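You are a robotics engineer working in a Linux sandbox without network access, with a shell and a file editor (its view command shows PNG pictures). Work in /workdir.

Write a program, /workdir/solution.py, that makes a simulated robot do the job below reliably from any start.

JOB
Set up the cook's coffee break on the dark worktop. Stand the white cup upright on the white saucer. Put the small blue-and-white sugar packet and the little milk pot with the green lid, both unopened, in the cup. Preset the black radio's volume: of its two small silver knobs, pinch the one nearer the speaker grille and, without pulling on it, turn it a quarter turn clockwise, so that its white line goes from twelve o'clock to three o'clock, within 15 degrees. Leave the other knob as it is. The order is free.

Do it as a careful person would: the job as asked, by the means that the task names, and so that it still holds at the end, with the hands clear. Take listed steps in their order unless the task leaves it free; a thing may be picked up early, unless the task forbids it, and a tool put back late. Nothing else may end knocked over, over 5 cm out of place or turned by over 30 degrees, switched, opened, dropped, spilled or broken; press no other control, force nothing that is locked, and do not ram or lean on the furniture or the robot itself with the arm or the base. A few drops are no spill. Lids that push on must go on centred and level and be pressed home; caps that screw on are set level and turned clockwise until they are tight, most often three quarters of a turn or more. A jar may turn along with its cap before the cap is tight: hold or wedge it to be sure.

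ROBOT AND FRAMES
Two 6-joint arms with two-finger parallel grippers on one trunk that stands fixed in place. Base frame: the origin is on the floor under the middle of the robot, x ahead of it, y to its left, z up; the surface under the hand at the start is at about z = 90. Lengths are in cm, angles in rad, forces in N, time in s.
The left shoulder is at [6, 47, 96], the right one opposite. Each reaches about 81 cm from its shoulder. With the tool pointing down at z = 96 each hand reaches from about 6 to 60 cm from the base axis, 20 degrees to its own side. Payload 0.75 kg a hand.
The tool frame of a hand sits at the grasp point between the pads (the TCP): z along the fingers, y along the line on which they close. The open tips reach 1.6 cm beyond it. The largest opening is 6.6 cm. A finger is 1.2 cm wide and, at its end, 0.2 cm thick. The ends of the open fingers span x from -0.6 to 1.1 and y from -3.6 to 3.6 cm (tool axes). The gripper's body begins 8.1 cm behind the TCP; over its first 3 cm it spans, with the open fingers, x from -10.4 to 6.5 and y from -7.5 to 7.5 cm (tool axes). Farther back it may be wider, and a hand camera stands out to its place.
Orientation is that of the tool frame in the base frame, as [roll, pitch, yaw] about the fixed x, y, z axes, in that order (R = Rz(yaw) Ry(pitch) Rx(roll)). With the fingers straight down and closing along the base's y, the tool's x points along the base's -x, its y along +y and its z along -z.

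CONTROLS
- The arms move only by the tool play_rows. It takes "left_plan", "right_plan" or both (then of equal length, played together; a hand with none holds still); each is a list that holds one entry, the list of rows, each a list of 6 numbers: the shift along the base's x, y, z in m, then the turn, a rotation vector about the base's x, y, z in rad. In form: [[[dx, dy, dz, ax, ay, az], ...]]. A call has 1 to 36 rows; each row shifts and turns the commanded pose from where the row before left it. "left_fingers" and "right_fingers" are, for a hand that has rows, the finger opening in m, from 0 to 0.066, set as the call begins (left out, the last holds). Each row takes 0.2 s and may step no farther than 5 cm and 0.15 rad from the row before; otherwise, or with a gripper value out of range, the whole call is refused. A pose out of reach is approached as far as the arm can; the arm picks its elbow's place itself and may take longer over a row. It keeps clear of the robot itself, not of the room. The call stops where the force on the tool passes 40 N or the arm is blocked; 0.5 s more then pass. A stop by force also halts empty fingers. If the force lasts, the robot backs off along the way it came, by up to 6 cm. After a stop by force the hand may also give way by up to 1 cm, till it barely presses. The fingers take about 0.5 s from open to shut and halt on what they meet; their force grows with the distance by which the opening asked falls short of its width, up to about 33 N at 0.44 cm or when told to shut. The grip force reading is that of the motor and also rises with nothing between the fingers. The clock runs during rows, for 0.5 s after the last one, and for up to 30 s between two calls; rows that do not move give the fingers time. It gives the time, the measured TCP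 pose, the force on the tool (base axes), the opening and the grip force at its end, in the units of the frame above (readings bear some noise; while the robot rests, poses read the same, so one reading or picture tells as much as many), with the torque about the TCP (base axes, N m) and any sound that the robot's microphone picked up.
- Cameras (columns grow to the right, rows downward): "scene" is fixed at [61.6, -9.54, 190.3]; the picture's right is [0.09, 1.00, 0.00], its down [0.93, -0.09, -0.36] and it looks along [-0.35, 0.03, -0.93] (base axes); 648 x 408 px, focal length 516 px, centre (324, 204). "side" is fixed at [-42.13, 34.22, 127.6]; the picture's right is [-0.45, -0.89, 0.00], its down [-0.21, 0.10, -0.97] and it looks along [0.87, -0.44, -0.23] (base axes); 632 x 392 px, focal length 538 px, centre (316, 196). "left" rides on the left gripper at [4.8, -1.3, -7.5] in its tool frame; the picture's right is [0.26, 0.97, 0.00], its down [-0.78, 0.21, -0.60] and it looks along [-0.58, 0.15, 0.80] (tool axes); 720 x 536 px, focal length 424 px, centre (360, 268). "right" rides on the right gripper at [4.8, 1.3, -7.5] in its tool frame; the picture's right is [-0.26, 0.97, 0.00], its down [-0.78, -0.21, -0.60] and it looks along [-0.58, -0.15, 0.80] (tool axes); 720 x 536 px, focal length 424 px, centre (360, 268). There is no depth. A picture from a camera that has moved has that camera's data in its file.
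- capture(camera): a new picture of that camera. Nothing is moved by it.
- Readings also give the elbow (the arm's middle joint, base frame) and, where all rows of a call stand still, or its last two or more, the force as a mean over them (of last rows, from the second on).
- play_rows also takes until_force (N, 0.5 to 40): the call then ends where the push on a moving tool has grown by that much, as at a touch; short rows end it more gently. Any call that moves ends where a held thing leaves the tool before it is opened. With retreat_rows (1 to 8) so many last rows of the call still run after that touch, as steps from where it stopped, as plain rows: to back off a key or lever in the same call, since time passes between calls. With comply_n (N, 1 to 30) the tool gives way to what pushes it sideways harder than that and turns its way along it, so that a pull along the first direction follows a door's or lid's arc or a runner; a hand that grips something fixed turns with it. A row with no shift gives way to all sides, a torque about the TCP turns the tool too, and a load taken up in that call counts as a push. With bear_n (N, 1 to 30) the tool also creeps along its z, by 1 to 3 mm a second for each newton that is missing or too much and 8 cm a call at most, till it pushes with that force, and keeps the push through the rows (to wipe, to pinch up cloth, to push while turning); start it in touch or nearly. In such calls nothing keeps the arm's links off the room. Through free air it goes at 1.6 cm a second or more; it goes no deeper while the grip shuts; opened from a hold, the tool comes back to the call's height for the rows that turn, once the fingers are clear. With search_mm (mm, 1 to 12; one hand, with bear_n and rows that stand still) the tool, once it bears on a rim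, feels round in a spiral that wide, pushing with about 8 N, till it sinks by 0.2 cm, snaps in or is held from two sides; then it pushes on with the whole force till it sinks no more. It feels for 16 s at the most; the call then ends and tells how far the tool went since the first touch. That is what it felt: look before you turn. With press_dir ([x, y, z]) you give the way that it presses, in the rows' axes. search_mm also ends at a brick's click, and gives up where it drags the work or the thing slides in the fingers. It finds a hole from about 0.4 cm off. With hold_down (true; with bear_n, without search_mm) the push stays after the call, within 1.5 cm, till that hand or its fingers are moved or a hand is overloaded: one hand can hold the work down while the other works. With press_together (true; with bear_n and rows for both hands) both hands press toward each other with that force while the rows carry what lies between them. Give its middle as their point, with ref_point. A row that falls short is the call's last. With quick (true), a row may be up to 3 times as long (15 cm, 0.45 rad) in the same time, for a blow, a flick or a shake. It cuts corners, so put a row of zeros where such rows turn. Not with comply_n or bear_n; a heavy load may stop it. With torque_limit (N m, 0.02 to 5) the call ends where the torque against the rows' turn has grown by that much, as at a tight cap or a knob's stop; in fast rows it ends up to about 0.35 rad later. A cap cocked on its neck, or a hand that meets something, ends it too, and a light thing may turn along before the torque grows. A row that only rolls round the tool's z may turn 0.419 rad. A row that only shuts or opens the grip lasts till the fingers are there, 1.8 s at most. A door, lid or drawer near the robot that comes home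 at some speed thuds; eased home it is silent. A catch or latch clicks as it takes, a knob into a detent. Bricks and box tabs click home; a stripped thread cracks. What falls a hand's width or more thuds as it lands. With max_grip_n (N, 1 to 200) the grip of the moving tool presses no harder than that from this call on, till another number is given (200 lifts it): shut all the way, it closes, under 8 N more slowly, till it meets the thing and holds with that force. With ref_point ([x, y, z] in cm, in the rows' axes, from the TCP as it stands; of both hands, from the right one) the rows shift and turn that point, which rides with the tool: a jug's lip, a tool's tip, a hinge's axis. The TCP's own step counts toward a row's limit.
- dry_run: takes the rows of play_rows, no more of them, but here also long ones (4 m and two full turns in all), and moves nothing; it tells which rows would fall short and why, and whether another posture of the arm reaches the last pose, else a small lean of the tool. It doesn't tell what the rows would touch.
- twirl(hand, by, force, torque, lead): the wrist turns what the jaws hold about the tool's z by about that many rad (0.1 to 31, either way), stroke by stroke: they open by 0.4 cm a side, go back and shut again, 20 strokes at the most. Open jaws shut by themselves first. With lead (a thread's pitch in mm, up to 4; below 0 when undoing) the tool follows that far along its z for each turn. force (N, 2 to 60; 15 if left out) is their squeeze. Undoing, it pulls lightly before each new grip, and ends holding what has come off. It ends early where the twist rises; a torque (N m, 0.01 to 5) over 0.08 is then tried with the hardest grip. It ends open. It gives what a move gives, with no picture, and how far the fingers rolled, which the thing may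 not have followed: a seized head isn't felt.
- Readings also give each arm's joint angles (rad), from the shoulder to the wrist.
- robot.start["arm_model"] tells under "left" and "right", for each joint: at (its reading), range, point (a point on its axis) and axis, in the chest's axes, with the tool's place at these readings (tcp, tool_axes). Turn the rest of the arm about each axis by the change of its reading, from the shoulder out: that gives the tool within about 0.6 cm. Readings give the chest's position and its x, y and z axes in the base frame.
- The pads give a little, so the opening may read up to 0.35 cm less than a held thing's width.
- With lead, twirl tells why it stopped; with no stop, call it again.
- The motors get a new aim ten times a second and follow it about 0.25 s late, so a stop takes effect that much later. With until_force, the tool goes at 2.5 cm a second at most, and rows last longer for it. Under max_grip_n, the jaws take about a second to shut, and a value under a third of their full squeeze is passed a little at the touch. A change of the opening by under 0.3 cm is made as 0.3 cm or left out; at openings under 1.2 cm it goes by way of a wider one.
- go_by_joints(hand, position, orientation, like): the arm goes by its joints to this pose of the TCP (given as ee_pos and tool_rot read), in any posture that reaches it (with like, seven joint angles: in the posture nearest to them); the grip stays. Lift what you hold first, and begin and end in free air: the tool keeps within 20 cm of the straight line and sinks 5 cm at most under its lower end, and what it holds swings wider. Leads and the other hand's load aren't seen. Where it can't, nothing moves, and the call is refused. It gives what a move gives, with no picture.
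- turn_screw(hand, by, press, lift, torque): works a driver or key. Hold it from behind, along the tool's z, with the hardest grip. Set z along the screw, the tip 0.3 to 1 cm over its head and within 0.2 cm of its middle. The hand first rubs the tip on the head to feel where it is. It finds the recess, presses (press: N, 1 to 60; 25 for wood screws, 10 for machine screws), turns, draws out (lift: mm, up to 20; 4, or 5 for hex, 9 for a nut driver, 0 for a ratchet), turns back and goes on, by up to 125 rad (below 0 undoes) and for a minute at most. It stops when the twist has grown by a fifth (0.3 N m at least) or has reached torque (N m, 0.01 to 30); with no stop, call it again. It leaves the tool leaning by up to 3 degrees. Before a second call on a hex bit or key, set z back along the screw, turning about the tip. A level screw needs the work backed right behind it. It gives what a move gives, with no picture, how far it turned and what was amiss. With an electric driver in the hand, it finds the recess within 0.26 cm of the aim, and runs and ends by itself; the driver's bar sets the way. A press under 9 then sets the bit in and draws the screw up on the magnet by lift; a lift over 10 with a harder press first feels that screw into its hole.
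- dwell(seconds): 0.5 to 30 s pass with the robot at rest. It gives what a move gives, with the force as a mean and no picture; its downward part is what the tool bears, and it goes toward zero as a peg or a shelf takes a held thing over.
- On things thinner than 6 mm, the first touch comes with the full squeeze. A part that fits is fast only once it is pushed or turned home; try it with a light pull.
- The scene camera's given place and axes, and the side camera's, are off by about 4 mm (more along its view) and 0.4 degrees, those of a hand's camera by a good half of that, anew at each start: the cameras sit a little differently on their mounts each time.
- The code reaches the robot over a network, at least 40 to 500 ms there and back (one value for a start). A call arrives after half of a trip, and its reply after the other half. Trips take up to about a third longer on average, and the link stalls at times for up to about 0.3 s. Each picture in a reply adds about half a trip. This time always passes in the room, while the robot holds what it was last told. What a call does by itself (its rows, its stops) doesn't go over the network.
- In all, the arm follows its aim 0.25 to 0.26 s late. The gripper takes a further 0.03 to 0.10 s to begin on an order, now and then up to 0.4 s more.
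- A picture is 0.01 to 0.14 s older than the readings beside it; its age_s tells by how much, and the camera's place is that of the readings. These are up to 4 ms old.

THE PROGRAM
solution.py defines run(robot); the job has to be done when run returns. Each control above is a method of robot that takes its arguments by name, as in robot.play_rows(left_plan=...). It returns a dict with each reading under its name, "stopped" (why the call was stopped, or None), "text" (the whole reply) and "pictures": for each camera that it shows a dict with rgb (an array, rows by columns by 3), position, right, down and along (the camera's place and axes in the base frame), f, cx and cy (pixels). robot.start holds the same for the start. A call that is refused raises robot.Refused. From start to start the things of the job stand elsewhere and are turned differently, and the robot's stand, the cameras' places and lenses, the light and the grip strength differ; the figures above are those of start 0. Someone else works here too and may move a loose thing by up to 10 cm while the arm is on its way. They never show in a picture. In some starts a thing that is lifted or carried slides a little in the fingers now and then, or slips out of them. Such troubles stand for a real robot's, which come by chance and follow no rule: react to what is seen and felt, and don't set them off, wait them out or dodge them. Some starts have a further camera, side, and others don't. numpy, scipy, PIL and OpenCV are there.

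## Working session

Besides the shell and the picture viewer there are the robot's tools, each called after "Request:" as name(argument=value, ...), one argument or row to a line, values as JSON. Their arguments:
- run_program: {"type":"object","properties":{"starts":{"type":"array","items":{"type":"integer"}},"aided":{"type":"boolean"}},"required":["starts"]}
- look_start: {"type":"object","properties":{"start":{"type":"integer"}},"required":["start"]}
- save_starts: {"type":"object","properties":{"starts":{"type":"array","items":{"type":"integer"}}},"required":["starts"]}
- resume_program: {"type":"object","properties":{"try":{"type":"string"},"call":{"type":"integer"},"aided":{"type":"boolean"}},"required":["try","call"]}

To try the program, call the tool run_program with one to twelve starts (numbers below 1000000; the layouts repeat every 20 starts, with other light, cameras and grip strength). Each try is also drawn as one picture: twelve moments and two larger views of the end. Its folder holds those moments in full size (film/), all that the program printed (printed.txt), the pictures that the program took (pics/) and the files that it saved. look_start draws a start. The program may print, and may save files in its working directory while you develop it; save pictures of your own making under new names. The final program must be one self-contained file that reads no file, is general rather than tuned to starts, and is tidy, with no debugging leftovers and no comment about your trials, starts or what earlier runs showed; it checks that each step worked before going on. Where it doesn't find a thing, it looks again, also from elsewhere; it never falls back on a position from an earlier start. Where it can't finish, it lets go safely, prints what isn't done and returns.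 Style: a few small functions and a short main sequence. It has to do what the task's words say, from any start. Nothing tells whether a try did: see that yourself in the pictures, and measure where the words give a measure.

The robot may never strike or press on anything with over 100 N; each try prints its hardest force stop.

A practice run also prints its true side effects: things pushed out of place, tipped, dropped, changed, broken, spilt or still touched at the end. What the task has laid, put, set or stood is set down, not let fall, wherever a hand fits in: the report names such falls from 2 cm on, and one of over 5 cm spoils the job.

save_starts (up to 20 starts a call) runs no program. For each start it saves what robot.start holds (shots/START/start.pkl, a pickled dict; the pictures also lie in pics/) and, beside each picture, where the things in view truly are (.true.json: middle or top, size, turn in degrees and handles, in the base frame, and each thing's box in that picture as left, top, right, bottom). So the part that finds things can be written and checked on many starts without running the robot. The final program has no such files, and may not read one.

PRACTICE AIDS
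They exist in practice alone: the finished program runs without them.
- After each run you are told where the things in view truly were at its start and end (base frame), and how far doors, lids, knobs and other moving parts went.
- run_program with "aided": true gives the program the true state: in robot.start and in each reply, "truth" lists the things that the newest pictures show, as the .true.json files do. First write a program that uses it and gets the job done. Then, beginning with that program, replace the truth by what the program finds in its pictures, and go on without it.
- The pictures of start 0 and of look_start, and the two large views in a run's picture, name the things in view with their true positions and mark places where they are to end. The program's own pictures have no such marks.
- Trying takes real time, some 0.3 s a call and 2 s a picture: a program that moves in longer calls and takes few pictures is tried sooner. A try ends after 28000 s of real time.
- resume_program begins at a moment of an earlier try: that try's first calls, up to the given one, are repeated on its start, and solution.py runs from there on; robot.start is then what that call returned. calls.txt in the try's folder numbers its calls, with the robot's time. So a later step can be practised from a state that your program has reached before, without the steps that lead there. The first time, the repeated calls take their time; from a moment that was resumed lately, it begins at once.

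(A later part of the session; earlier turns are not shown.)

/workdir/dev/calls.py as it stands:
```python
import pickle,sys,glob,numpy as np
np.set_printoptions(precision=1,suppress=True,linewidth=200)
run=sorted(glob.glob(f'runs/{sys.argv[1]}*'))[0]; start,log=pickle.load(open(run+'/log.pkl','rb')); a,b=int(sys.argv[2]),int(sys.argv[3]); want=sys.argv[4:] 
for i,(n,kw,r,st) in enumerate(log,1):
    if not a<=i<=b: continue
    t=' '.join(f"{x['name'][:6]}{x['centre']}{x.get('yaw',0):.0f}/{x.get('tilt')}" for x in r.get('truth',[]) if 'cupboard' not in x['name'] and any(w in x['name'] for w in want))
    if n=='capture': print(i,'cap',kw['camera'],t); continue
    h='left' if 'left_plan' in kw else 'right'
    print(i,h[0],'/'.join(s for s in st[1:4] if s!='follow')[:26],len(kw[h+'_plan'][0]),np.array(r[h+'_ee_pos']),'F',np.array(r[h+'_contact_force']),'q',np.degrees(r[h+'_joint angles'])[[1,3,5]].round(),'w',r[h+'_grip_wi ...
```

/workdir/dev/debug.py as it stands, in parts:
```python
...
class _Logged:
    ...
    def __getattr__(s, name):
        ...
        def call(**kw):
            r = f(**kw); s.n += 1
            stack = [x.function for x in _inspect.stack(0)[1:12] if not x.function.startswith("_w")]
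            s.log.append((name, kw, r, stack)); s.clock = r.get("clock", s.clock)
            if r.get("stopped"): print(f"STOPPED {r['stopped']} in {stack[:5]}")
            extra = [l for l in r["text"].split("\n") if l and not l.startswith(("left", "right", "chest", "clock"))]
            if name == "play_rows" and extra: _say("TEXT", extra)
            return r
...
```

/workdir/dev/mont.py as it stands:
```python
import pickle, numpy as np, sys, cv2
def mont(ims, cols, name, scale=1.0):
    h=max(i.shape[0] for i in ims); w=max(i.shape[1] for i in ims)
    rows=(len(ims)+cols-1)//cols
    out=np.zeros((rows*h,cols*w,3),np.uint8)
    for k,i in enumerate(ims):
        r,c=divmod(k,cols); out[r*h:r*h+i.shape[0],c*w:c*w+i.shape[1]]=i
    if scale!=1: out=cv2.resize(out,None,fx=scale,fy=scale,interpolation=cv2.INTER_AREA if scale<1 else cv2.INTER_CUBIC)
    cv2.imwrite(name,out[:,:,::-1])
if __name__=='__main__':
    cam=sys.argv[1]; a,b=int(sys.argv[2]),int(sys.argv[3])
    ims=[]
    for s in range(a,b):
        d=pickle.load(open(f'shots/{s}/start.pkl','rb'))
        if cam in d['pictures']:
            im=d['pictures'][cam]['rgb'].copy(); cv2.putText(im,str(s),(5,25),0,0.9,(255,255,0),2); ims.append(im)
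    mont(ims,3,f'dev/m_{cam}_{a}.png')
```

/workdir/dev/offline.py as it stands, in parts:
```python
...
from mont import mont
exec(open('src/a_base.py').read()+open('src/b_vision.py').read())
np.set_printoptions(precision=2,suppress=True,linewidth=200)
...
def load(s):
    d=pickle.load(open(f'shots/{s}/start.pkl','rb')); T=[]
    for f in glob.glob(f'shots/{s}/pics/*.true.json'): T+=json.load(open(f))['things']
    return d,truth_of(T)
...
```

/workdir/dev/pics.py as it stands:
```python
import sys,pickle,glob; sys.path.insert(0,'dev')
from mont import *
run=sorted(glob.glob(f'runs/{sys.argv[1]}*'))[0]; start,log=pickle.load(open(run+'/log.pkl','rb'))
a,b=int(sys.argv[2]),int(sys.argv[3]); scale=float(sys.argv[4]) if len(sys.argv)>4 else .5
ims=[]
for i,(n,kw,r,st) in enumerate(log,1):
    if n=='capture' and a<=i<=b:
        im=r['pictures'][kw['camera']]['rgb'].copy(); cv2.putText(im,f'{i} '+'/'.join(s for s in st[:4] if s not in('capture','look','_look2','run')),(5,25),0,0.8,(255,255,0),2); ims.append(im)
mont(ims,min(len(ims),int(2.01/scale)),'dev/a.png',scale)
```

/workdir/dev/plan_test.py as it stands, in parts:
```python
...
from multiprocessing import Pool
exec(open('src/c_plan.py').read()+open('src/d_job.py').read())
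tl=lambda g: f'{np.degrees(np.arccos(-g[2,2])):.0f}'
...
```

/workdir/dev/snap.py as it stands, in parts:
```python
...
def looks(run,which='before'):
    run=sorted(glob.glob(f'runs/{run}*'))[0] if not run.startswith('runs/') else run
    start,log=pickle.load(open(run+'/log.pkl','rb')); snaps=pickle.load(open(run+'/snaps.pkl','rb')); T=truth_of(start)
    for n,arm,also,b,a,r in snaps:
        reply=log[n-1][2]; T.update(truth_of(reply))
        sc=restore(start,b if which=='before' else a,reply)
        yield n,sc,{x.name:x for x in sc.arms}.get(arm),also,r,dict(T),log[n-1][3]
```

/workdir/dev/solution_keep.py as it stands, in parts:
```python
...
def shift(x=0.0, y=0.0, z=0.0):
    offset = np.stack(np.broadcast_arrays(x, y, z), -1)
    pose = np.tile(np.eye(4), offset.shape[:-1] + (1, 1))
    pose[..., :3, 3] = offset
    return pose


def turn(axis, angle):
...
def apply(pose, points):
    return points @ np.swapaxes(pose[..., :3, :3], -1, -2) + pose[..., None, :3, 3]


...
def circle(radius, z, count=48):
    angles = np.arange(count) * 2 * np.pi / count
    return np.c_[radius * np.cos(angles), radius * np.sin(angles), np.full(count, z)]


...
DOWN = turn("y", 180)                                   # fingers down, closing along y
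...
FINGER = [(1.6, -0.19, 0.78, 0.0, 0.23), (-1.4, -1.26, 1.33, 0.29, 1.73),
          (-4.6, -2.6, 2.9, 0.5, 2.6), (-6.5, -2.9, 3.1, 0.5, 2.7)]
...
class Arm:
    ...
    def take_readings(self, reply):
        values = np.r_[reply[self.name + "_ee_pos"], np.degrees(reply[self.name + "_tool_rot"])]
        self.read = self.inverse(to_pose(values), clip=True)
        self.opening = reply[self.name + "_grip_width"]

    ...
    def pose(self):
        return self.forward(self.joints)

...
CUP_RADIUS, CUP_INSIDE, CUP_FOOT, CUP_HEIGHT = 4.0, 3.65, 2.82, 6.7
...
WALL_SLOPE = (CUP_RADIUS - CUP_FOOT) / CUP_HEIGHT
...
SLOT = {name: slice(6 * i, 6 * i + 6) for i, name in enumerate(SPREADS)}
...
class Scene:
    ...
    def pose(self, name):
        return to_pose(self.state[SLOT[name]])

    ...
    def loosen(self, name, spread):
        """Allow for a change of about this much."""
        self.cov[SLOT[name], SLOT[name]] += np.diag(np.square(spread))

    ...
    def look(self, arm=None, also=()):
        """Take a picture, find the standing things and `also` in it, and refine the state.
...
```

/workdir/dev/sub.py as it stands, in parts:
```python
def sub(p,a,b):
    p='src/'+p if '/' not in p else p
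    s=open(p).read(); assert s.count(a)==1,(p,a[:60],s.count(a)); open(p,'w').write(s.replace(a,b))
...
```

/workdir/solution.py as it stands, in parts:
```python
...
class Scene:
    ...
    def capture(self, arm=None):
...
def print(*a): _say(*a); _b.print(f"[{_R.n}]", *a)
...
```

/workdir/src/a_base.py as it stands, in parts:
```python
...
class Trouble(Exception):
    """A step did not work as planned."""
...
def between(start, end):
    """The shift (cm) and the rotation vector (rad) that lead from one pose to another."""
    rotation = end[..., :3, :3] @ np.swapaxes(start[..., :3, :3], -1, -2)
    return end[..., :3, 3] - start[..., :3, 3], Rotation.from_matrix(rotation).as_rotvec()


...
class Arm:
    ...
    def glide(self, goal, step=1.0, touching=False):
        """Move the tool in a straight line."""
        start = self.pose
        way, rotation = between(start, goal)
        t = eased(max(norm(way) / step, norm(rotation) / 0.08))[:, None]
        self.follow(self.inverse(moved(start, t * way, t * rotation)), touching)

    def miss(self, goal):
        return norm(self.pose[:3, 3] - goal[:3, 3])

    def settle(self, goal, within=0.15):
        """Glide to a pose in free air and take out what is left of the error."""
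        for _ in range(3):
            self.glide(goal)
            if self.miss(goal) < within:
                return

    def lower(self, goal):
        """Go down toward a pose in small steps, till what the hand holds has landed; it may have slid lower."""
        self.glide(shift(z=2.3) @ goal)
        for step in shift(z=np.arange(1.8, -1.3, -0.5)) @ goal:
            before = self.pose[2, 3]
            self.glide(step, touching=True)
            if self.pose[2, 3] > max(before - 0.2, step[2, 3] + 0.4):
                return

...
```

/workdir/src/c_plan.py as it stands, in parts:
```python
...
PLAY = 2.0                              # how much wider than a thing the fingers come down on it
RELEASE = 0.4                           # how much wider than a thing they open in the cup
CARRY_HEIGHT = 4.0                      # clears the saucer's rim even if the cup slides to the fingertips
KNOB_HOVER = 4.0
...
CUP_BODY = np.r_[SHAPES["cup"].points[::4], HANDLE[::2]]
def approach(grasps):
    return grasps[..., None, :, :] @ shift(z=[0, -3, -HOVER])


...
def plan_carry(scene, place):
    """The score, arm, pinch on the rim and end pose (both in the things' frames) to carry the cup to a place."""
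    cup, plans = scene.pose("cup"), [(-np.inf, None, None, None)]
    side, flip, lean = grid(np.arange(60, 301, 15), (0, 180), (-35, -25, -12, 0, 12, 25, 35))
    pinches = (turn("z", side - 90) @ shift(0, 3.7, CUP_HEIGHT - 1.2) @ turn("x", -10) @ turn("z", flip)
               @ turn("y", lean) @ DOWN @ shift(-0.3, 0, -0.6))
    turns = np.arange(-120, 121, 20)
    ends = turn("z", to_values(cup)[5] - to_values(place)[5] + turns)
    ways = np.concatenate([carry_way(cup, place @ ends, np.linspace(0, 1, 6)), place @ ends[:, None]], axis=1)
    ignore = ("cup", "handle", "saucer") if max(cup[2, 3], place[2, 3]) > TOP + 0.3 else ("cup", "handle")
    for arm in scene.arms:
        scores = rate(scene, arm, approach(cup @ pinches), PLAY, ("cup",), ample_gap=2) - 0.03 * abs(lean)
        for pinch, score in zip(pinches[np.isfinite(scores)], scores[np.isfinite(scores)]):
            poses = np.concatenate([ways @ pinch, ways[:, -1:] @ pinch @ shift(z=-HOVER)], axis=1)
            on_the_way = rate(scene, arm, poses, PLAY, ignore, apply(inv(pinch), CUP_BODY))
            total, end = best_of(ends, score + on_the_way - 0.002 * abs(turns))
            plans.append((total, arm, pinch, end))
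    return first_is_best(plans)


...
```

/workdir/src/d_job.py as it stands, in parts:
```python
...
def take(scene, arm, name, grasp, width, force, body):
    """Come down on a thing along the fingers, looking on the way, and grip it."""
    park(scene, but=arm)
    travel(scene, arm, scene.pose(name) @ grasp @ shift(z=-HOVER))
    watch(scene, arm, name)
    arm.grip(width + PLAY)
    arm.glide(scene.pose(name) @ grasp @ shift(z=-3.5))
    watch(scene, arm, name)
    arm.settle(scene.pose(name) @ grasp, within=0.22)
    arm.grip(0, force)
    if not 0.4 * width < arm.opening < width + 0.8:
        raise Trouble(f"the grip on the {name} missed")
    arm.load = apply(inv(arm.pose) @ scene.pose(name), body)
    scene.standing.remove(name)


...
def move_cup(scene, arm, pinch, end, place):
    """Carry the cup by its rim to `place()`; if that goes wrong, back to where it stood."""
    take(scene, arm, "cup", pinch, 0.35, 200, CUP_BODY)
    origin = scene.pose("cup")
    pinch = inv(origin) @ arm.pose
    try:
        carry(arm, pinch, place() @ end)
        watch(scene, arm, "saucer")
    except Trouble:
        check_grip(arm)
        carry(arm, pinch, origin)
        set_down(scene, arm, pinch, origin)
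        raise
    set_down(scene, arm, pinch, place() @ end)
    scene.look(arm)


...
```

```bash
cd /workdir; grep -v TEXT runs/015_start25/detail.txt | awk -F'[][ ]' '$2>=16 && $2<=135' | cut -c1-150 | grep -v "glide\|grip"; python dev/pics.py 015_start25 86 112 0.4
```

```text
[17 46s] look look_at: right sau[ 43.4 -26.9   6.1] cup[ 47.2   3.9 561.4] mil[32.9 -0.4 -8.8] sug[ 44.3  -6.8 113.6] rad[55.1 -5.3 -0.4]
[17 46s] plan_stopover prepare: (np.float64(5.543509449101074), array([35.91, 12.  ]))
[20 71s] look watch: left cup:GONE rad[55.  -5.1 -0.3]
[20 71s] Looking again, since the cup is not where it was
[22 76s] look survey: scene sau[ 43.3 -26.8   6.4] cup[ 41.7   3.9 201.7] mil[32.8 -0.4 -8.8] sug[ 44.2  -6.7 113.8] rad[55.1 -5.  -0.3]
[24 83s] look look_at: left cup[ 41.7   3.9 204.5] mil[32.8 -0.3 -8.6] sug[ 44.2  -6.7 114.1] rad[55.1 -5.1 -0.3]
[26 86s] look look_at: left sau[ 43.3 -26.7   6.3] mil[32.8 -0.3 -8.6] sug[ 44.2  -6.7 113.9] rad[55.1 -5.1 -0.4]
[28 90s] look look_at: left sau[ 43.3 -26.8   6. ] cup[ 41.8   3.8 205.3] mil[32.9 -0.4 -9.1] sug[ 44.2  -6.7 113.8] rad[55.1 -5.2 -0.4]
[31 103s] look look_at: right sau[ 43.4 -26.8   6.2] cup[ 41.8   3.8 205.1] mil[32.9 -0.3 -9.1] sug[ 44.2  -6.7 113.7] rad[55.1 -5.2 -0.4]
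[33 105s] look look_at: right cup[ 41.8   3.8 205. ] mil[32.9 -0.3 -8.9] sug[ 44.2  -6.7 113.8] rad[55.1 -5.1 -0.3]
[35 110s] look look_at: right sau[ 43.4 -26.8   6.2] cup[ 41.8   3.8 204.9] mil[32.9 -0.4 -9. ] sug[ 44.2  -6.8 113.8] rad[55.1 -5.2 -0.3]
[35 110s] plan_stopover prepare: (np.float64(5.796845260526503), array([41.86, 21.  ]))
[38 140s] look watch: left cup[ 41.8   3.9 205.4] sug[ 44.2  -6.7 113.8] rad[55.1 -5.1 -0.2]
[41 145s] look watch: left cup[ 41.8   3.9 205.8]
[43 150s] take move_cup: ('left', 'cup', 10)
[47 161s] look watch: left 
[48 161s] look watch: scene sau[ 43.4 -26.7   6.3] mil[32.8 -0.3 -8.9] sug[ 44.2  -6.7 113.8] rad[55.1 -5.1 -0.2]
[58 181s] look move_cup: left cup[  42.3   21.  -155.2]
[60 187s] look watch: left sau[ 43.3 -26.8   6. ] sug[ 44.2  -6.8 113.9]
[63 192s] look watch: left sug[ 44.2  -6.8 113.9]
[65 198s] take transfer: ('left', 'sugar', 35)
[68 206s] look watch: left cup[  42.3   21.2 -155.4]
[71 211s] look watch: left cup[  42.3   21.2 -155.3]
[76 222s] look transfer: left cup[  42.3   21.  -156.5] rad[55.1 -5.2 -0.3]
[76 222s] shows_in_cup put_in_cup: ('sugar', np.True_)
[78 227s] look watch: left sau[ 43.4 -26.8   6.1] mil[32.9 -0.4 -8.8]
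[81 232s] look watch: left sau[ 43.4 -26.8   6.1] mil[32.9 -0.4 -8.8]
[83 238s] take transfer: ('left', 'milk', 7)
[86 244s] look watch: left cup[  42.3   21.  -156.3]
[89 250s] look watch: left cup[  42.4   21.  -148.4]
[94 261s] look transfer: left cup[  42.4   21.  -147.7] rad[55.1 -5.2 -0.3]
[94 261s] shows_in_cup put_in_cup: ('milk', np.False_)
[94 261s] Looking again, since the milk does not show in the cup
[96 266s] look survey: scene sau[ 43.3 -26.8   6.2] cup[  42.2   21.2 -147.7] rad[55.1 -5.1 -0.4]
[98 280s] look look_at: left sau[ 43.3 -26.8   6.2] cup[  42.3   21.2 -147.5] rad[55.1 -5.1 -0.4]
[100 285s] look look_at: left sau[ 43.3 -26.8   6.1] rad[55.1 -5.1 -0.4]
[102 292s] look look_at: left sau[ 43.3 -26.8   6.1] rad[55.1 -5.1 -0.5]
[105 307s] look look_at: right rad[55.1 -5.1 -0.4]
[107 314s] look look_at: right rad[55.1 -5.2 -0.4]
[109 320s] look look_at: right sau[ 43.3 -26.8   6.2] cup[  42.3   21.1 -147.9] rad[55.1 -5.2 -0.2]
[112 334s] look look_at: left cup[  42.3   21.1 -147.6] rad[55.1 -5.2 -0.3]
[112 334s] plan_stopover prepare: (np.float64(5.969772242297839), array([42.29, -3.  ]))
[114 368s] look watch: left cup[  42.3   21.  -147.6]
[117 373s] look watch: left cup[  42.3   21.  -147.6]
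[119 378s] take move_cup: ('left', 'cup', 27)
[123 390s] look watch: left 
[124 390s] look watch: scene sau[ 43.3 -26.8   6.3]
[132 407s] look move_cup: left cup[  43.4   -3.9 -167.5] rad[55.1 -5.2 -0.3]
[135 421s] look watch: right cup[  43.4   -3.9 -155.8]
```

View /workdir/dev/a.png

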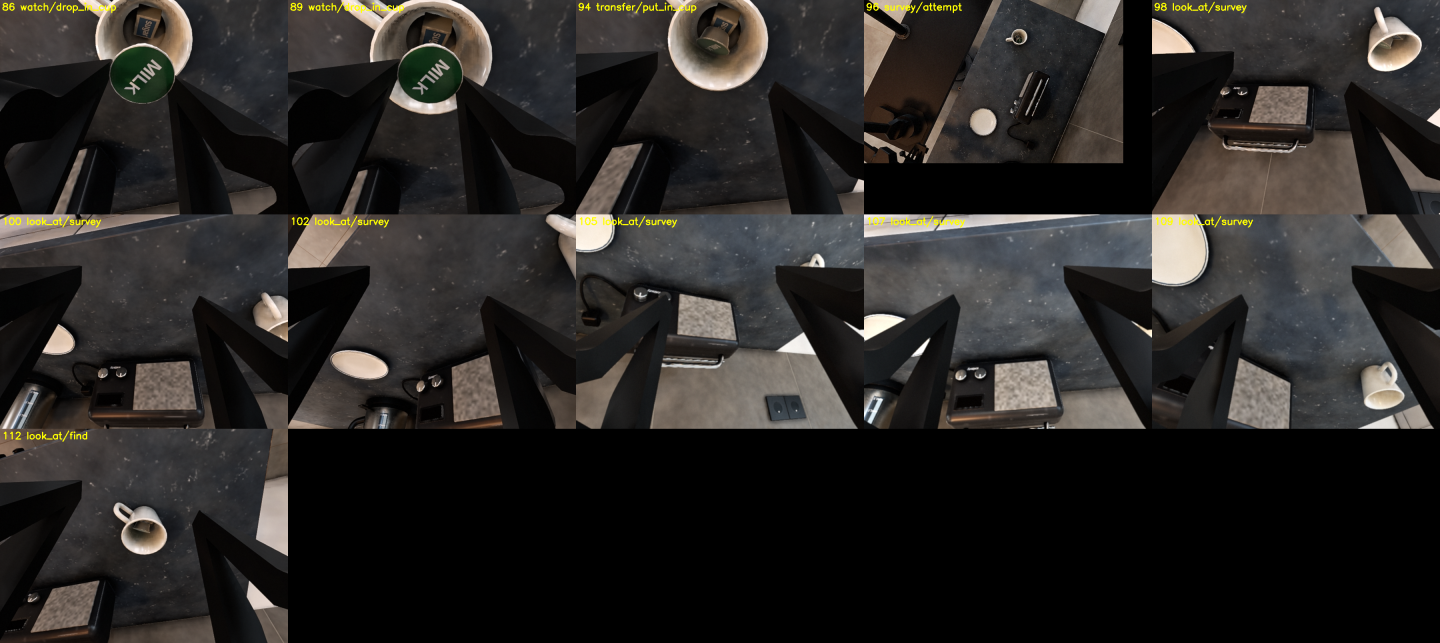

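```bash
cd /workdir; python dev/calls.py 015_start25 74 98 cup milk sugar; grep -n "shows_in_cup\|Looking" runs/015_start25/detail.txt
```

```text
74 l glide/release 12 [ 42.7  21.4 102.3] F [-17.9  11.5  -7.8] q [ 25.  63. 102.] w 2.76 
75 l grip/release/drop_in_cup 3 [ 42.7  21.4 102.3] F [-3.8  3.  -2.3] q [ 25.  63. 102.] w 6.56 
76 cap left coffee[40.7, 20.3, 93.3]-147/0 sugar [41.1, 21.8, 92.2]-35/46 milk p[32.6, -0.3, 90.8]-81/0
77 l travel/take 13 [32.7  0.9 99.2] F [-12.8  20.9  -6.6] q [33. 54. 87.] w 6.56 
78 cap left coffee[40.7, 20.3, 93.3]-147/0 sugar [41.1, 21.8, 92.2]-35/46 milk p[32.6, -0.3, 90.8]-81/0
79 l grip/take/transfer 3 [32.7  0.7 99.2] F [ 1.2 -1.6  3.4] q [34. 54. 87.] w 5.36 
80 l glide/take 10 [32.7  0.3 95.9] F [ 0.4 -1.3  5.6] q [35. 58. 82.] w 5.36 
81 cap left coffee[40.7, 20.3, 93.3]-147/0 sugar [41.1, 21.8, 92.2]-35/46 milk p[32.6, -0.3, 90.8]-81/0
82 l glide/settle 10 [33.1  0.1 92.3] F [ 1.  -2.9  5.9] q [36. 62. 76.] w 5.36 
83 l grip/take/transfer 3 [33.2  0.1 92.2] F [-0.8 -0.7  7.5] q [37. 62. 76.] w 3.44 
84 l glide/drop_in_cup 11 [32.8  1.  98.6] F [ 0.3  0.3 -8.1] q [34. 55. 87.] w 3.44 
85 l travel/drop_in_cup 13 [ 42.1  21.4 103.9] F [ 16.9 -12.4   3.2] q [18. 69. 94.] w 3.4 
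86 cap left coffee[40.7, 20.3, 93.3]-147/0 sugar [41.1, 21.8, 92.2]-35/46 milk p[41.7, 21.3, 102.0]-63/6
87 l check_grip/drop_in_cup/tra 6 [ 42.1  21.4 103.9] F [ 14.7 -10.5   1.9] q [18. 70. 94.] w 3.4 
88 l glide/drop_in_cup 10 [ 41.9  21.5 100.2] F [10.6 -7.9  4.2] q [18. 77. 87.] w 3.4 
89 cap left coffee[40.7, 20.3, 93.3]-147/0 sugar [41.1, 21.8, 92.2]-35/46 milk p[41.5, 21.3, 98.3]-62/6
90 l glide/drop_in_cup 11 [42.2 21.4 96.3] F [ 1.9 -0.5  7. ] q [19. 83. 80.] w 3.4 
91 l grip/release/drop_in_cup 3 [42.2 21.5 96.3] F [-2.7  1.  -1.4] q [19. 83. 80.] w 4.0 
92 l glide/release 11 [ 42.2  21.5 103.4] F [ 0.1 -1.  -8. ] q [18. 71. 93.] w 4.0 
93 l grip/release/drop_in_cup 3 [ 42.2  21.5 103.4] F [-4.2  3.7 -3.3] q [18. 71. 93.] w 6.6 
94 cap left coffee[40.7, 20.3, 93.3]-147/0 sugar [41.0, 21.9, 92.3]-35/53 milk p[42.5, 20.7, 92.1]-64/53
95 l travel/park 18 [ 25.3  46.8 113.5] F [10.1 -0.6  6.6] q [-28. 103. 107.] w 6.6 
96 cap scene coffee[40.7, 20.3, 93.3]-147/0 sugar [41.0, 21.9, 92.3]-35/53 milk p[42.5, 20.7, 92.1]-64/53
97 l travel/look_at 27 [ 29.    8.2 116.2] F [ -7.7  17.9 -13.4] q [ 14.  53. 100.] w 6.6 
98 cap left coffee[40.7, 20.3, 93.3]-147/0 sugar [41.0, 21.9, 92.3]-35/53 milk p[42.5, 20.7, 92.1]-64/53
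10:[20 71s] Looking again, since the cup is not where it was
55:[76 222s] shows_in_cup put_in_cup: ('sugar', np.True_)
72:[94 261s] shows_in_cup put_in_cup: ('milk', np.False_)
73:[94 261s] Looking again, since the milk does not show in the cup
```

```bash
cd /workdir; cat src/[a-c]_*.py > solution.py; cat >> solution.py <<'E'

def run(robot):
    import pickle
    R = Rotation.from_euler("xyz", robot.start["left_tool_rot"]).as_matrix()
    out = []
    for k in range(11):
        r = robot.play_rows(left_plan=[[list(R[:, 2] * 0.003) + [0, 0, 0]] + [[0] * 6] * 2])
        c = robot.capture(camera="left")
        cup = [t for t in c["truth"] if t["name"] == "coffee cup"][0]
        print(k, r["left_ee_pos"], r["left_contact_force"], cup["centre"], cup["tilt"])
        out.append((r, c))
    pickle.dump(out, open("steps.pkl", "wb"))
E
```

```text
(no output)
```

Request:
resume_program(
  try="015_start20",
  call=84,
  aided=true,
)

```text
start 20: the program ran to its end; ended at 222 s after 22 calls; force stops 0; side effects: coffee cup1 is still touched; picture: runs/017_start20/film.png
truly, at the start (base frame, cm): coffee cup middle [44.5, 24.3, 93.3], turned -11.0 degrees; saucer by the waffle iron middle [43.2, -10.3, 90.9], turned 46.0 degrees; sugar cube pack middle [30.6, 20.2, 90.6], turned -15.0 degrees; milk portion middle [47.5, 13.2, 90.8], turned 127.0 degrees; radio volume knob middle [54.1, 9.8, 95.6], turned to 0.0 degrees (shut 0.0, open 270.0); radio middle [59.2, 15.0, 99.6], turned -90.0 degrees; radio tuning knob middle [54.1, 5.1, 95.6], turned to 0.0 degrees (shut 0.0, open 270.0); kettle switch middle [57.9, -26.0, 93.8], turned to 0.0 degrees (shut 0.0, open 14.0); kettle lid middle [68.9, -27.3, 111.5], turned to -0.0 degrees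 (shut 0.0, open 82.0); far cupboard left drawer middle [46.0, 34.5, 76.4], slid to 0.0 (shut 0.0, open 39.0)
truly, at the end (base frame, cm): coffee cup middle [44.5, 24.4, 93.4], turned -10.0 degrees; saucer by the waffle iron middle [43.2, -10.3, 90.9], turned 46.0 degrees; sugar cube pack middle [42.9, 25.0, 91.2], turned -63.0 degrees; milk portion middle [43.1, 24.6, 92.7], turned -116.0 degrees; radio volume knob middle [54.1, 9.8, 95.6], turned to 0.0 degrees (shut 0.0, open 270.0); radio middle [59.2, 15.0, 99.6], turned -90.0 degrees; far cupboard left drawer middle [46.0, 34.5, 76.4], slid to 0.0 (shut 0.0, open 39.0); radio tuning knob middle [54.1, 5.1, 95.6], turned to 0.0 degrees (shut 0.0, open 270.0); radio cord middle [61.3, -2.4, 91.3]; kettle switch middle [57.9, -26.0, 93.8], turned to 0.0 degrees (shut 0.0, open 14.0); radio plug middle [70.0, -7.0, 92.1], turned -89.0 degrees
truly, parts that move: radio volume knob turns from 0 (shut) to 270 (open) degrees: 0 at the start, 0 to 0 on the way, 0 at the end; radio tuning knob turns from 0 (shut) to 270 (open) degrees: 0 at the start, 0 to 0 on the way, 0 at the end; kettle switch turns from 0 (shut) to 14 (open) degrees: 0 at the start, 0 to 0 on the way, 0 at the end; kettle lid turns from 0 (shut) to 82 (open) degrees: -0 at the start, -0 to -0 on the way, -0 at the end; far cupboard left drawer slides from 0 (shut) to 390 (open) mm: 0 at the start, 0 to 0 on the way, 0 at the end; far cupboard right drawer slides from 0 (shut) to 390 (open) mm: 0 at the start, 0 to 0 on the way, 0 at the end
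0 [38.63, 26.62, 98.34] [1.4, 1.0, 6.4] [44.5, 24.4, 93.3] 0
1 [38.67, 26.43, 98.06] [1.8, 1.7, 7.4] [44.5, 24.4, 93.3] 0
2 [38.63, 26.27, 97.76] [-1.2, 2.1, 5.0] [44.5, 24.4, 93.3] 0
3 [38.74, 26.16, 97.62] [2.3, 0.5, 5.4] [44.5, 24.4, 93.3] 0
4 [38.79, 25.97, 97.34] [-1.6, 2.1, 5.3] [44.5, 24.3, 93.3] 0
5 [38.84, 25.77, 97.02] [0.3, 2.1, 6.4] [44.5, 24.3, 93.3] 0
6 [38.87, 25.57, 96.86] [1.6, 0.2, 6.5] [44.5, 24.3, 93.3] 0
7 [38.98, 25.45, 96.79] [2.9, 0.4, 7.7] [44.6, 24.3, 93.3] 0
8 [39.07, 25.24, 96.56] [2.4, 1.6, 8.0] [44.6, 24.3, 93.3] 0
9 [39.04, 25.06, 96.33] [1.1, 1.3, 8.6] [44.5, 24.3, 93.4] 1
10 [39.08, 24.83, 96.03] [-1.1, 1.5, 6.5] [44.5, 24.4, 93.4] 1
```

```bash
cd /workdir; cp dev/solution_keep.py solution.py; cat > /tmp/g.py <<'E'
import sys; sys.path.insert(0,'dev')
from snap import *
from mont import mont
steps=pickle.load(open('runs/017_start20/steps.pkl','rb'))
for n,sc,arm,also,r,T,st in looks('015_start20','after'):
    if n==85: break
ims=[]
for k,(r,c) in enumerate(steps):
    arm.take_readings(r); sc.robot.reply=c; sc.loosen('cup',[.1,.1,.02,.3,.3,0]); sh=sc.look(arm)
    rel=inv(arm.pose)@sc.pose('cup'); out=[]
    for rad in (3.65,4.0):
        p=apply(rel,circle(rad,6.7,360)); 
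        for side in(-1,1):
            z=p[:,2]; F=np.array(FINGER)[::-1]; x0,x1,yi,yo=[np.interp(z,F[:,0],F[:,i]) for i in(1,2,3,4)]
            y=side*p[:,1]-arm.opening/2
            d=np.sqrt(np.maximum(np.maximum(x0-p[:,0],p[:,0]-x1),0)**2+np.maximum(np.maximum(yi-y,y-yo),0)**2+np.maximum(z-1.6,0)**2)
            out.append(f'{side}:{d.min():.2f}@{p[d.argmin()].round(1)}')
    print(k,sh,sc.state[SLOT['cup']][:5],out[0],out[3])
    if k in(0,4,7,10): ims.append((255*(c['pictures']['left']['rgb']/255.)**.6).astype(np.uint8))
mont(ims,2,'dev/a.png',1)
E
python /tmp/g.py
```

```text
0 {'cup': True} [42.85 24.21 89.95 -0.17 -0.16] -1:0.58@[-0.5 -0.8  1.7] 1:1.38@[ 0.2 -0.1  2.1]
1 {'cup': True} [42.85 24.22 89.95 -0.21 -0.13] -1:0.53@[-0.6 -0.8  1.4] 1:1.29@[ 0.4 -0.1  1.9]
2 {'cup': True} [42.86 24.23 89.95 -0.23 -0.12] -1:0.37@[-0.6 -0.9  1. ] 1:1.33@[ 0.7 -0.1  1.8]
3 {'cup': True} [42.86 24.24 89.95 -0.24 -0.08] -1:0.39@[-0.8 -1.   0.7] 1:1.26@[ 0.8 -0.1  1.6]
4 {'cup': True} [42.85 24.22 89.95 -0.23 -0.01] -1:0.34@[-0.9 -1.1  0.4] 1:1.29@[ 0.9 -0.1  1.4]
5 {'cup': True} [42.85 24.23 89.95 -0.24  0.01] -1:0.25@[-1.  -1.2 -0.1] 1:1.33@[ 1.  -0.1  1. ]
6 {'cup': True} [42.85 24.23 89.95 -0.28  0.04] -1:0.23@[-1.  -1.2 -0.4] 1:1.36@[ 1.  -0.1  0.8]
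7 {'cup': True} [42.88 24.2  89.95 -0.28  0.1 ] -1:0.25@[-1.1 -1.2 -0.5] 1:1.33@[ 1.  -0.   0.7]
8 {'cup': True} [42.89 24.19 89.95 -0.3   0.01] -1:0.25@[-1.2 -1.3 -0.9] 1:1.34@[ 1.  -0.   0.4]
9 {'cup': True} [42.84 24.24 89.95 -0.3  -0.31] -1:0.23@[-1.4 -1.3 -1.2] 1:1.36@[ 1.  -0.   0.2]
10 {'cup': True} [42.79 24.26 89.95 -0.34 -0.61] -1:0.18@[-1.5 -1.4 -1.7] 1:1.37@[ 0.9  0.  -0.3]
```

View /workdir/dev/a.png

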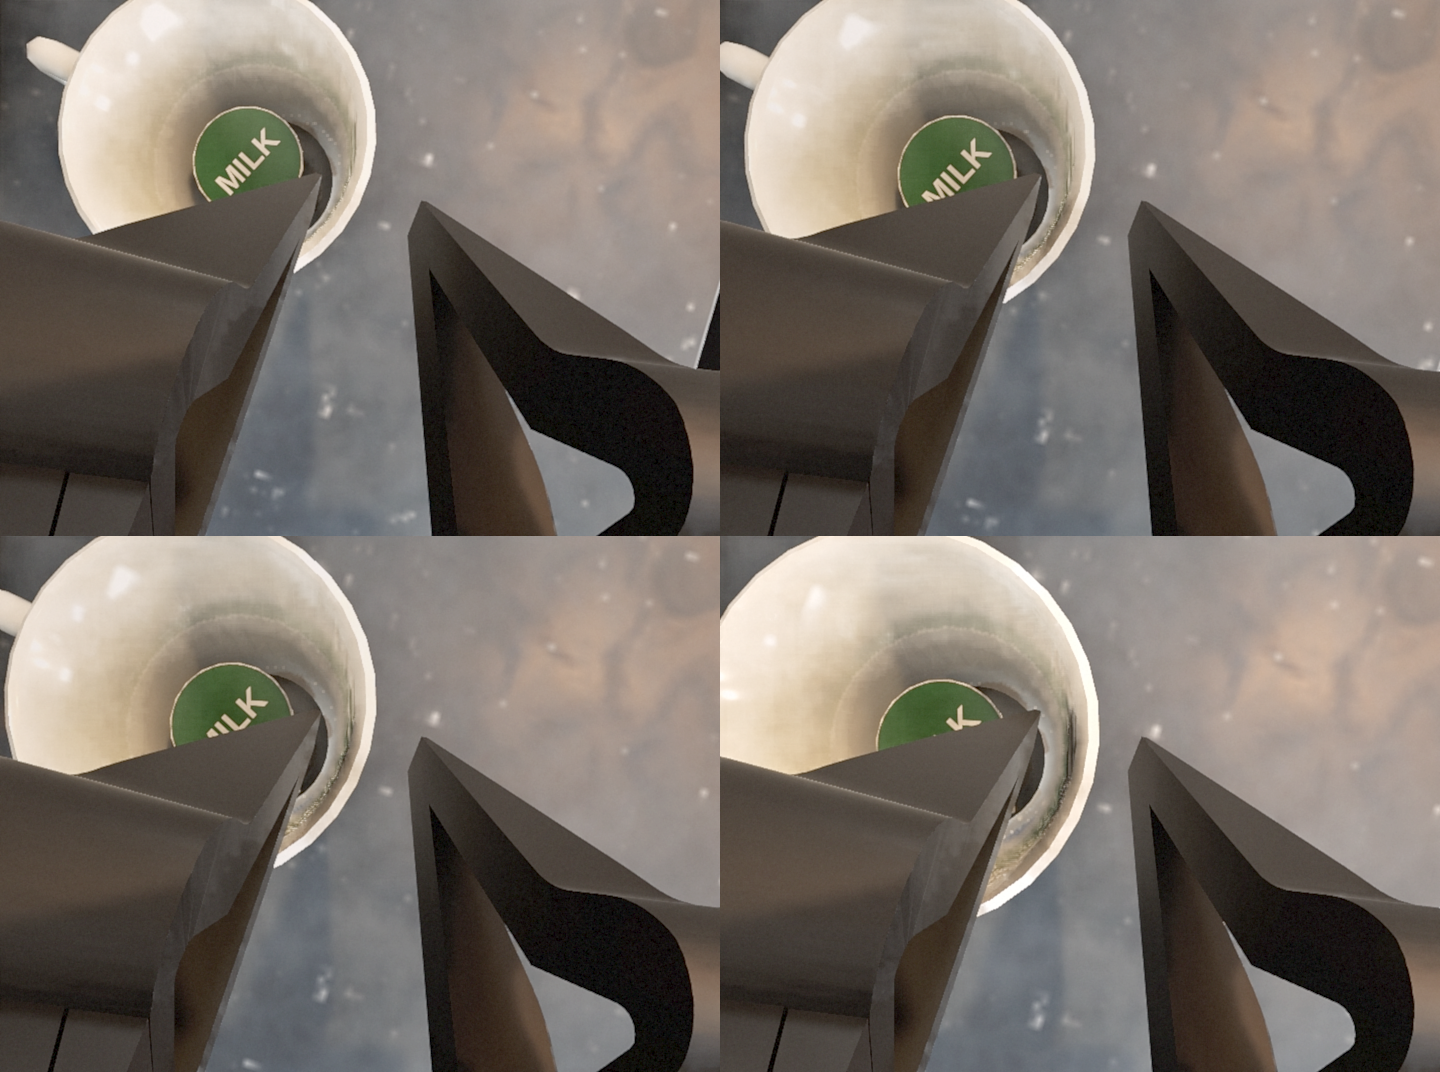

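```bash
cd /workdir; cat dev/sub.py; cat runs/01[2-5]*/detail.txt | grep -v TEXT | awk '/glide settle/{ if(!p) print; p=1; next} {p=0}' | sed 's/.*off \[//; s/\].*//' | awk '{print sqrt($1*$1+$2*$2+$3*$3)}' | sort -n | tail -12 | tr '\n' ' '
cat > /tmp/p.py <<'E'
import sys; sys.path.insert(0,'dev')
from snap import *
def gaps(pinch,opening):
    out=[9,9]
    for back in np.arange(0,3.6,.2):
        rel=inv(pinch@shift(z=-back))
        wall=np.concatenate([circle(r-WALL_SLOPE*d,6.7-d,360) for r in(3.65,4.0) for d in np.arange(0,3,.2)])
        p=apply(rel,wall); z=p[:,2]; F=np.array(FINGER)[::-1]; x0,x1,yi,yo=[np.interp(z,F[:,0],F[:,i]) for i in(1,2,3,4)]
        for k,side in enumerate((-1,1)):
            y=side*p[:,1]-opening/2
            d=np.sqrt(np.maximum(np.maximum(x0-p[:,0],p[:,0]-x1),0)**2+np.maximum(np.maximum(0*yi-y,y-yo),0)**2+np.maximum(z-1.6,0)**2)
            out[k]=min(out[k],d.min())
    return np.round(out,2)
for lean in(-35,-25,-12,0,12,25,35):
    old=shift(0,3.7,CUP_HEIGHT-1.2)@turn('x',-10)@turn('y',lean)@DOWN@shift(-.3,0,-.6)
    new=shift(0,3.72-0.003*abs(lean),CUP_HEIGHT-0.3)@turn('x',-10)@turn('y',lean)@DOWN@shift(-.3,0,.35)
    new2=shift(0,3.72-0.003*abs(lean),CUP_HEIGHT)@turn('x',-10)@turn('y',lean)@DOWN@shift(-.3,0,.6)
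    print(lean,gaps(old,2.35),gaps(new,2.6),gaps(new2,2.6),apply(new,np.array([[.3,0,1.6]]))[0],apply(new2,np.array([[.3,0,1.6]]))[0])
E
python /tmp/p.py
```

```text
def sub(p,a,b):
    p='src/'+p if '/' not in p else p
    s=open(p).read(); assert s.count(a)==1,(p,a[:60],s.count(a)); open(p,'w').write(s.replace(a,b))
def between(p,a,b,new):
    """replace from the start of a up to (not including) b"""
    p='src/'+p if '/' not in p else p
    s=open(p).read(); assert s.count(a)==1,(p,a,s.count(a)); i=s.index(a); j=s.index(b,i+1) if b else len(s); open(p,'w').write(s[:i]+new+s[j:])
0.290689 0.320936 0.328177 0.328634 0.331512 0.333467 0.359583 0.374299 0.376696 0.430581 1.00484 1.55592 -35 [0.21 1.09] [0.74 0.97] [0.76 0.92] [1.12 3.34 4.83] [1.26 3.3  4.93]
-25 [0.48 1.09] [0.91 1.  ] [0.9  0.95] [0.82 3.34 4.66] [0.93 3.3  4.74]
-12 [0.68 1.09] [0.97 1.04] [1.   0.99] [0.41 3.35 4.52] [0.46 3.31 4.58]
0 [0.65 1.09] [0.88 1.08] [0.93 1.02] [0.   3.38 4.48] [0.   3.34 4.53]
12 [0.48 1.09] [0.81 1.04] [0.89 0.99] [-0.41  3.35  4.52] [-0.46  3.31  4.58]
25 [0.17 1.09] [0.62 1.  ] [0.75 0.95] [-0.82  3.34  4.66] [-0.93  3.3   4.74]
35 [0.   1.09] [0.35 0.97] [0.52 0.92] [-1.12  3.34  4.83] [-1.26  3.3   4.93]
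```

```bash
cd /workdir; sed -i "s/new2=shift(0,3.72-0.003\*abs(lean),CUP_HEIGHT)@turn('x',-10)@turn('y',lean)@DOWN@shift(-.3,0,.6)/new2=shift(0,3.72-0.004*abs(lean),CUP_HEIGHT)@turn('x',-10)@turn('y',lean)@DOWN@shift(-.05,0,.7)/" /tmp/p.py; python /tmp/p.py | cut -d']' -f1,3,5
```

```text
-35 [0.21 1.09] [0.69 0.89] [1.11 3.23 4.7 
-25 [0.48 1.09] [0.92 0.93] [0.75 3.24 4.54
-12 [0.68 1.09] [0.99 0.98] [0.23 3.27 4.43
0 [0.65 1.09] [0.98 1.02] [-0.25  3.32  4.43
12 [0.48 1.09] [0.96 0.98] [-0.72  3.29  4.54
25 [0.17 1.09] [0.77 0.93] [-1.2   3.28  4.75
35 [0.   1.09] [0.63 0.89] [-1.52  3.28  4.99
```

```bash
cd /workdir; python - <<'E'
import sys; sys.path.insert(0,'dev')
from sub import *
sub('c_plan.py','''    pinches = (turn("z", side - 90) @ shift(0, 3.7, CUP_HEIGHT - 1.2) @ turn("x", -10) @ turn("z", flip)
               @ turn("y", lean) @ DOWN @ shift(-0.3, 0, -0.6))''','''    pinches = (turn("z", side - 90) @ shift(0, 3.72 - 0.004 * abs(lean), CUP_HEIGHT) @ turn("x", -10)
               @ turn("z", flip) @ turn("y", lean) @ DOWN @ shift(-0.1, 0, 0.7))''')
sub('c_plan.py','approach(cup @ pinches), PLAY, ("cup",), ample_gap=2)','approach(cup @ pinches), RIM_WIDTH + PLAY, ("cup",), ample_gap=2)')
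sub('c_plan.py','''CARRY_HEIGHT = 4.0 ''','''RIM_WIDTH = 0.6                         # the opening of flat fingers on the cup's curved wall
CARRY_HEIGHT = 4.0 ''')
sub('d_job.py','pinch, 0.35, 200, CUP_BODY','pinch, RIM_WIDTH, 200, CUP_BODY')
sub('d_job.py','if not 0.4 * width < arm.opening < width + 0.8:','if not 0.3 * width < arm.opening < width + 0.7:')
between('a_base.py','    def settle(','    def lower(','''    def settle(self, goal):
        """Glide to a pose in free air and take out what is left of the error."""
        for _ in range(3):
            self.glide(goal)
            if self.miss(goal) > 0.8:
                raise Trouble(f"something is in the {self.name} hand's way")
            if self.miss(goal) < 0.22:
                return

''')
sub('d_job.py','arm.settle(scene.pose(name) @ grasp, within=0.22)','arm.settle(scene.pose(name) @ grasp)')
E
grep -n "settle" src/*.py
```

```text
src/a_base.py:230:    def settle(self, goal):
src/d_job.py:84:    arm.settle(scene.pose(name) @ grasp)
```

```bash
cd /workdir; cat > dev/inject.py <<'E'

# ======== development only: let go of one thing in mid-carry
_run2 = run
class _Slippy:
    def __init__(s, robot):
        s._r, s.start, s.Refused = robot, robot.start, robot.Refused
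        s.rng = np.random.default_rng(int(robot.start["pictures"]["scene"]["rgb"].sum()))
        s.todo = {w for w in ("sugar", "milk", "cup") if s.rng.random() < (0.5 if w == "cup" else 0.7)}
        s.width = {}
    def __getattr__(s, name):
        if name.startswith("__"): raise AttributeError(name)
        return getattr(s._r, name)
    def play_rows(s, **kw):
        frames = _inspect.stack(0)[1:14]; names = [f.function for f in frames]
        h = "left" if "left_plan" in kw else "right"; rows = kw[h + "_plan"][0]
        what = None
        if "drop_in_cup" in names and "release" not in names and "check_grip" not in names and len(rows) > 8:
            what = [f for f in frames if f.function == "transfer"][0].frame.f_locals["name"]
            go = s.rng.random() < 0.25 if "glide" in names else True
        elif "carry" in names and "glide" not in names and "check_grip" not in names:
            what, go = "cup", True
        if what in s.todo and go:
            s.todo.discard(what); k = int(s.rng.integers(2, len(rows) - 4))
            r = s._r.play_rows(**{h + "_plan": [rows[:k]]})
            s._r.play_rows(**{h + "_plan": [rows[k:k + 2]], h + "_fingers": (r[h + "_grip_width"] + 1.5) / 100})
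            r = s._r.play_rows(**{h + "_plan": [[[0] * 6] * 6], h + "_fingers": 0})
            r["stopped"] = f"INJECTED slip of {what} at row {k} of {len(rows)}"
            return r
        return s._r.play_rows(**kw)
def run(robot):
    _run2(_Slippy(robot))
E
cat > dev/build.sh <<'E'
#!/bin/bash
cd /workdir; cat src/[a-z]_*.py > solution.py
for extra in "$@"; do cat dev/$extra.py >> solution.py; done
python -c "import ast;ast.parse(open('solution.py').read())" && wc -l solution.py
E
sed -i 's/if l and not l.startswith(("left", "right", "chest", "clock"))/if l and not l.startswith(("left", "right", "chest", "clock", "stops so far"))/; s/print(f"STOPPED {r\[.stopped.\]} in {stack\[:5\]}")/_say(f"STOPPED {r[\x27stopped\x27]} in {stack[:5]}")/' dev/debug.py; grep -n "STOPPED\|stops so" dev/debug.py; dev/build.sh debug inject
```

```text
19:            if r.get("stopped"): _say(f"STOPPED {r['stopped']} in {stack[:5]}")
20:            extra = [l for l in r["text"].split("\n") if l and not l.startswith(("left", "right", "chest", "clock", "stops so far"))]
1208 solution.py
```

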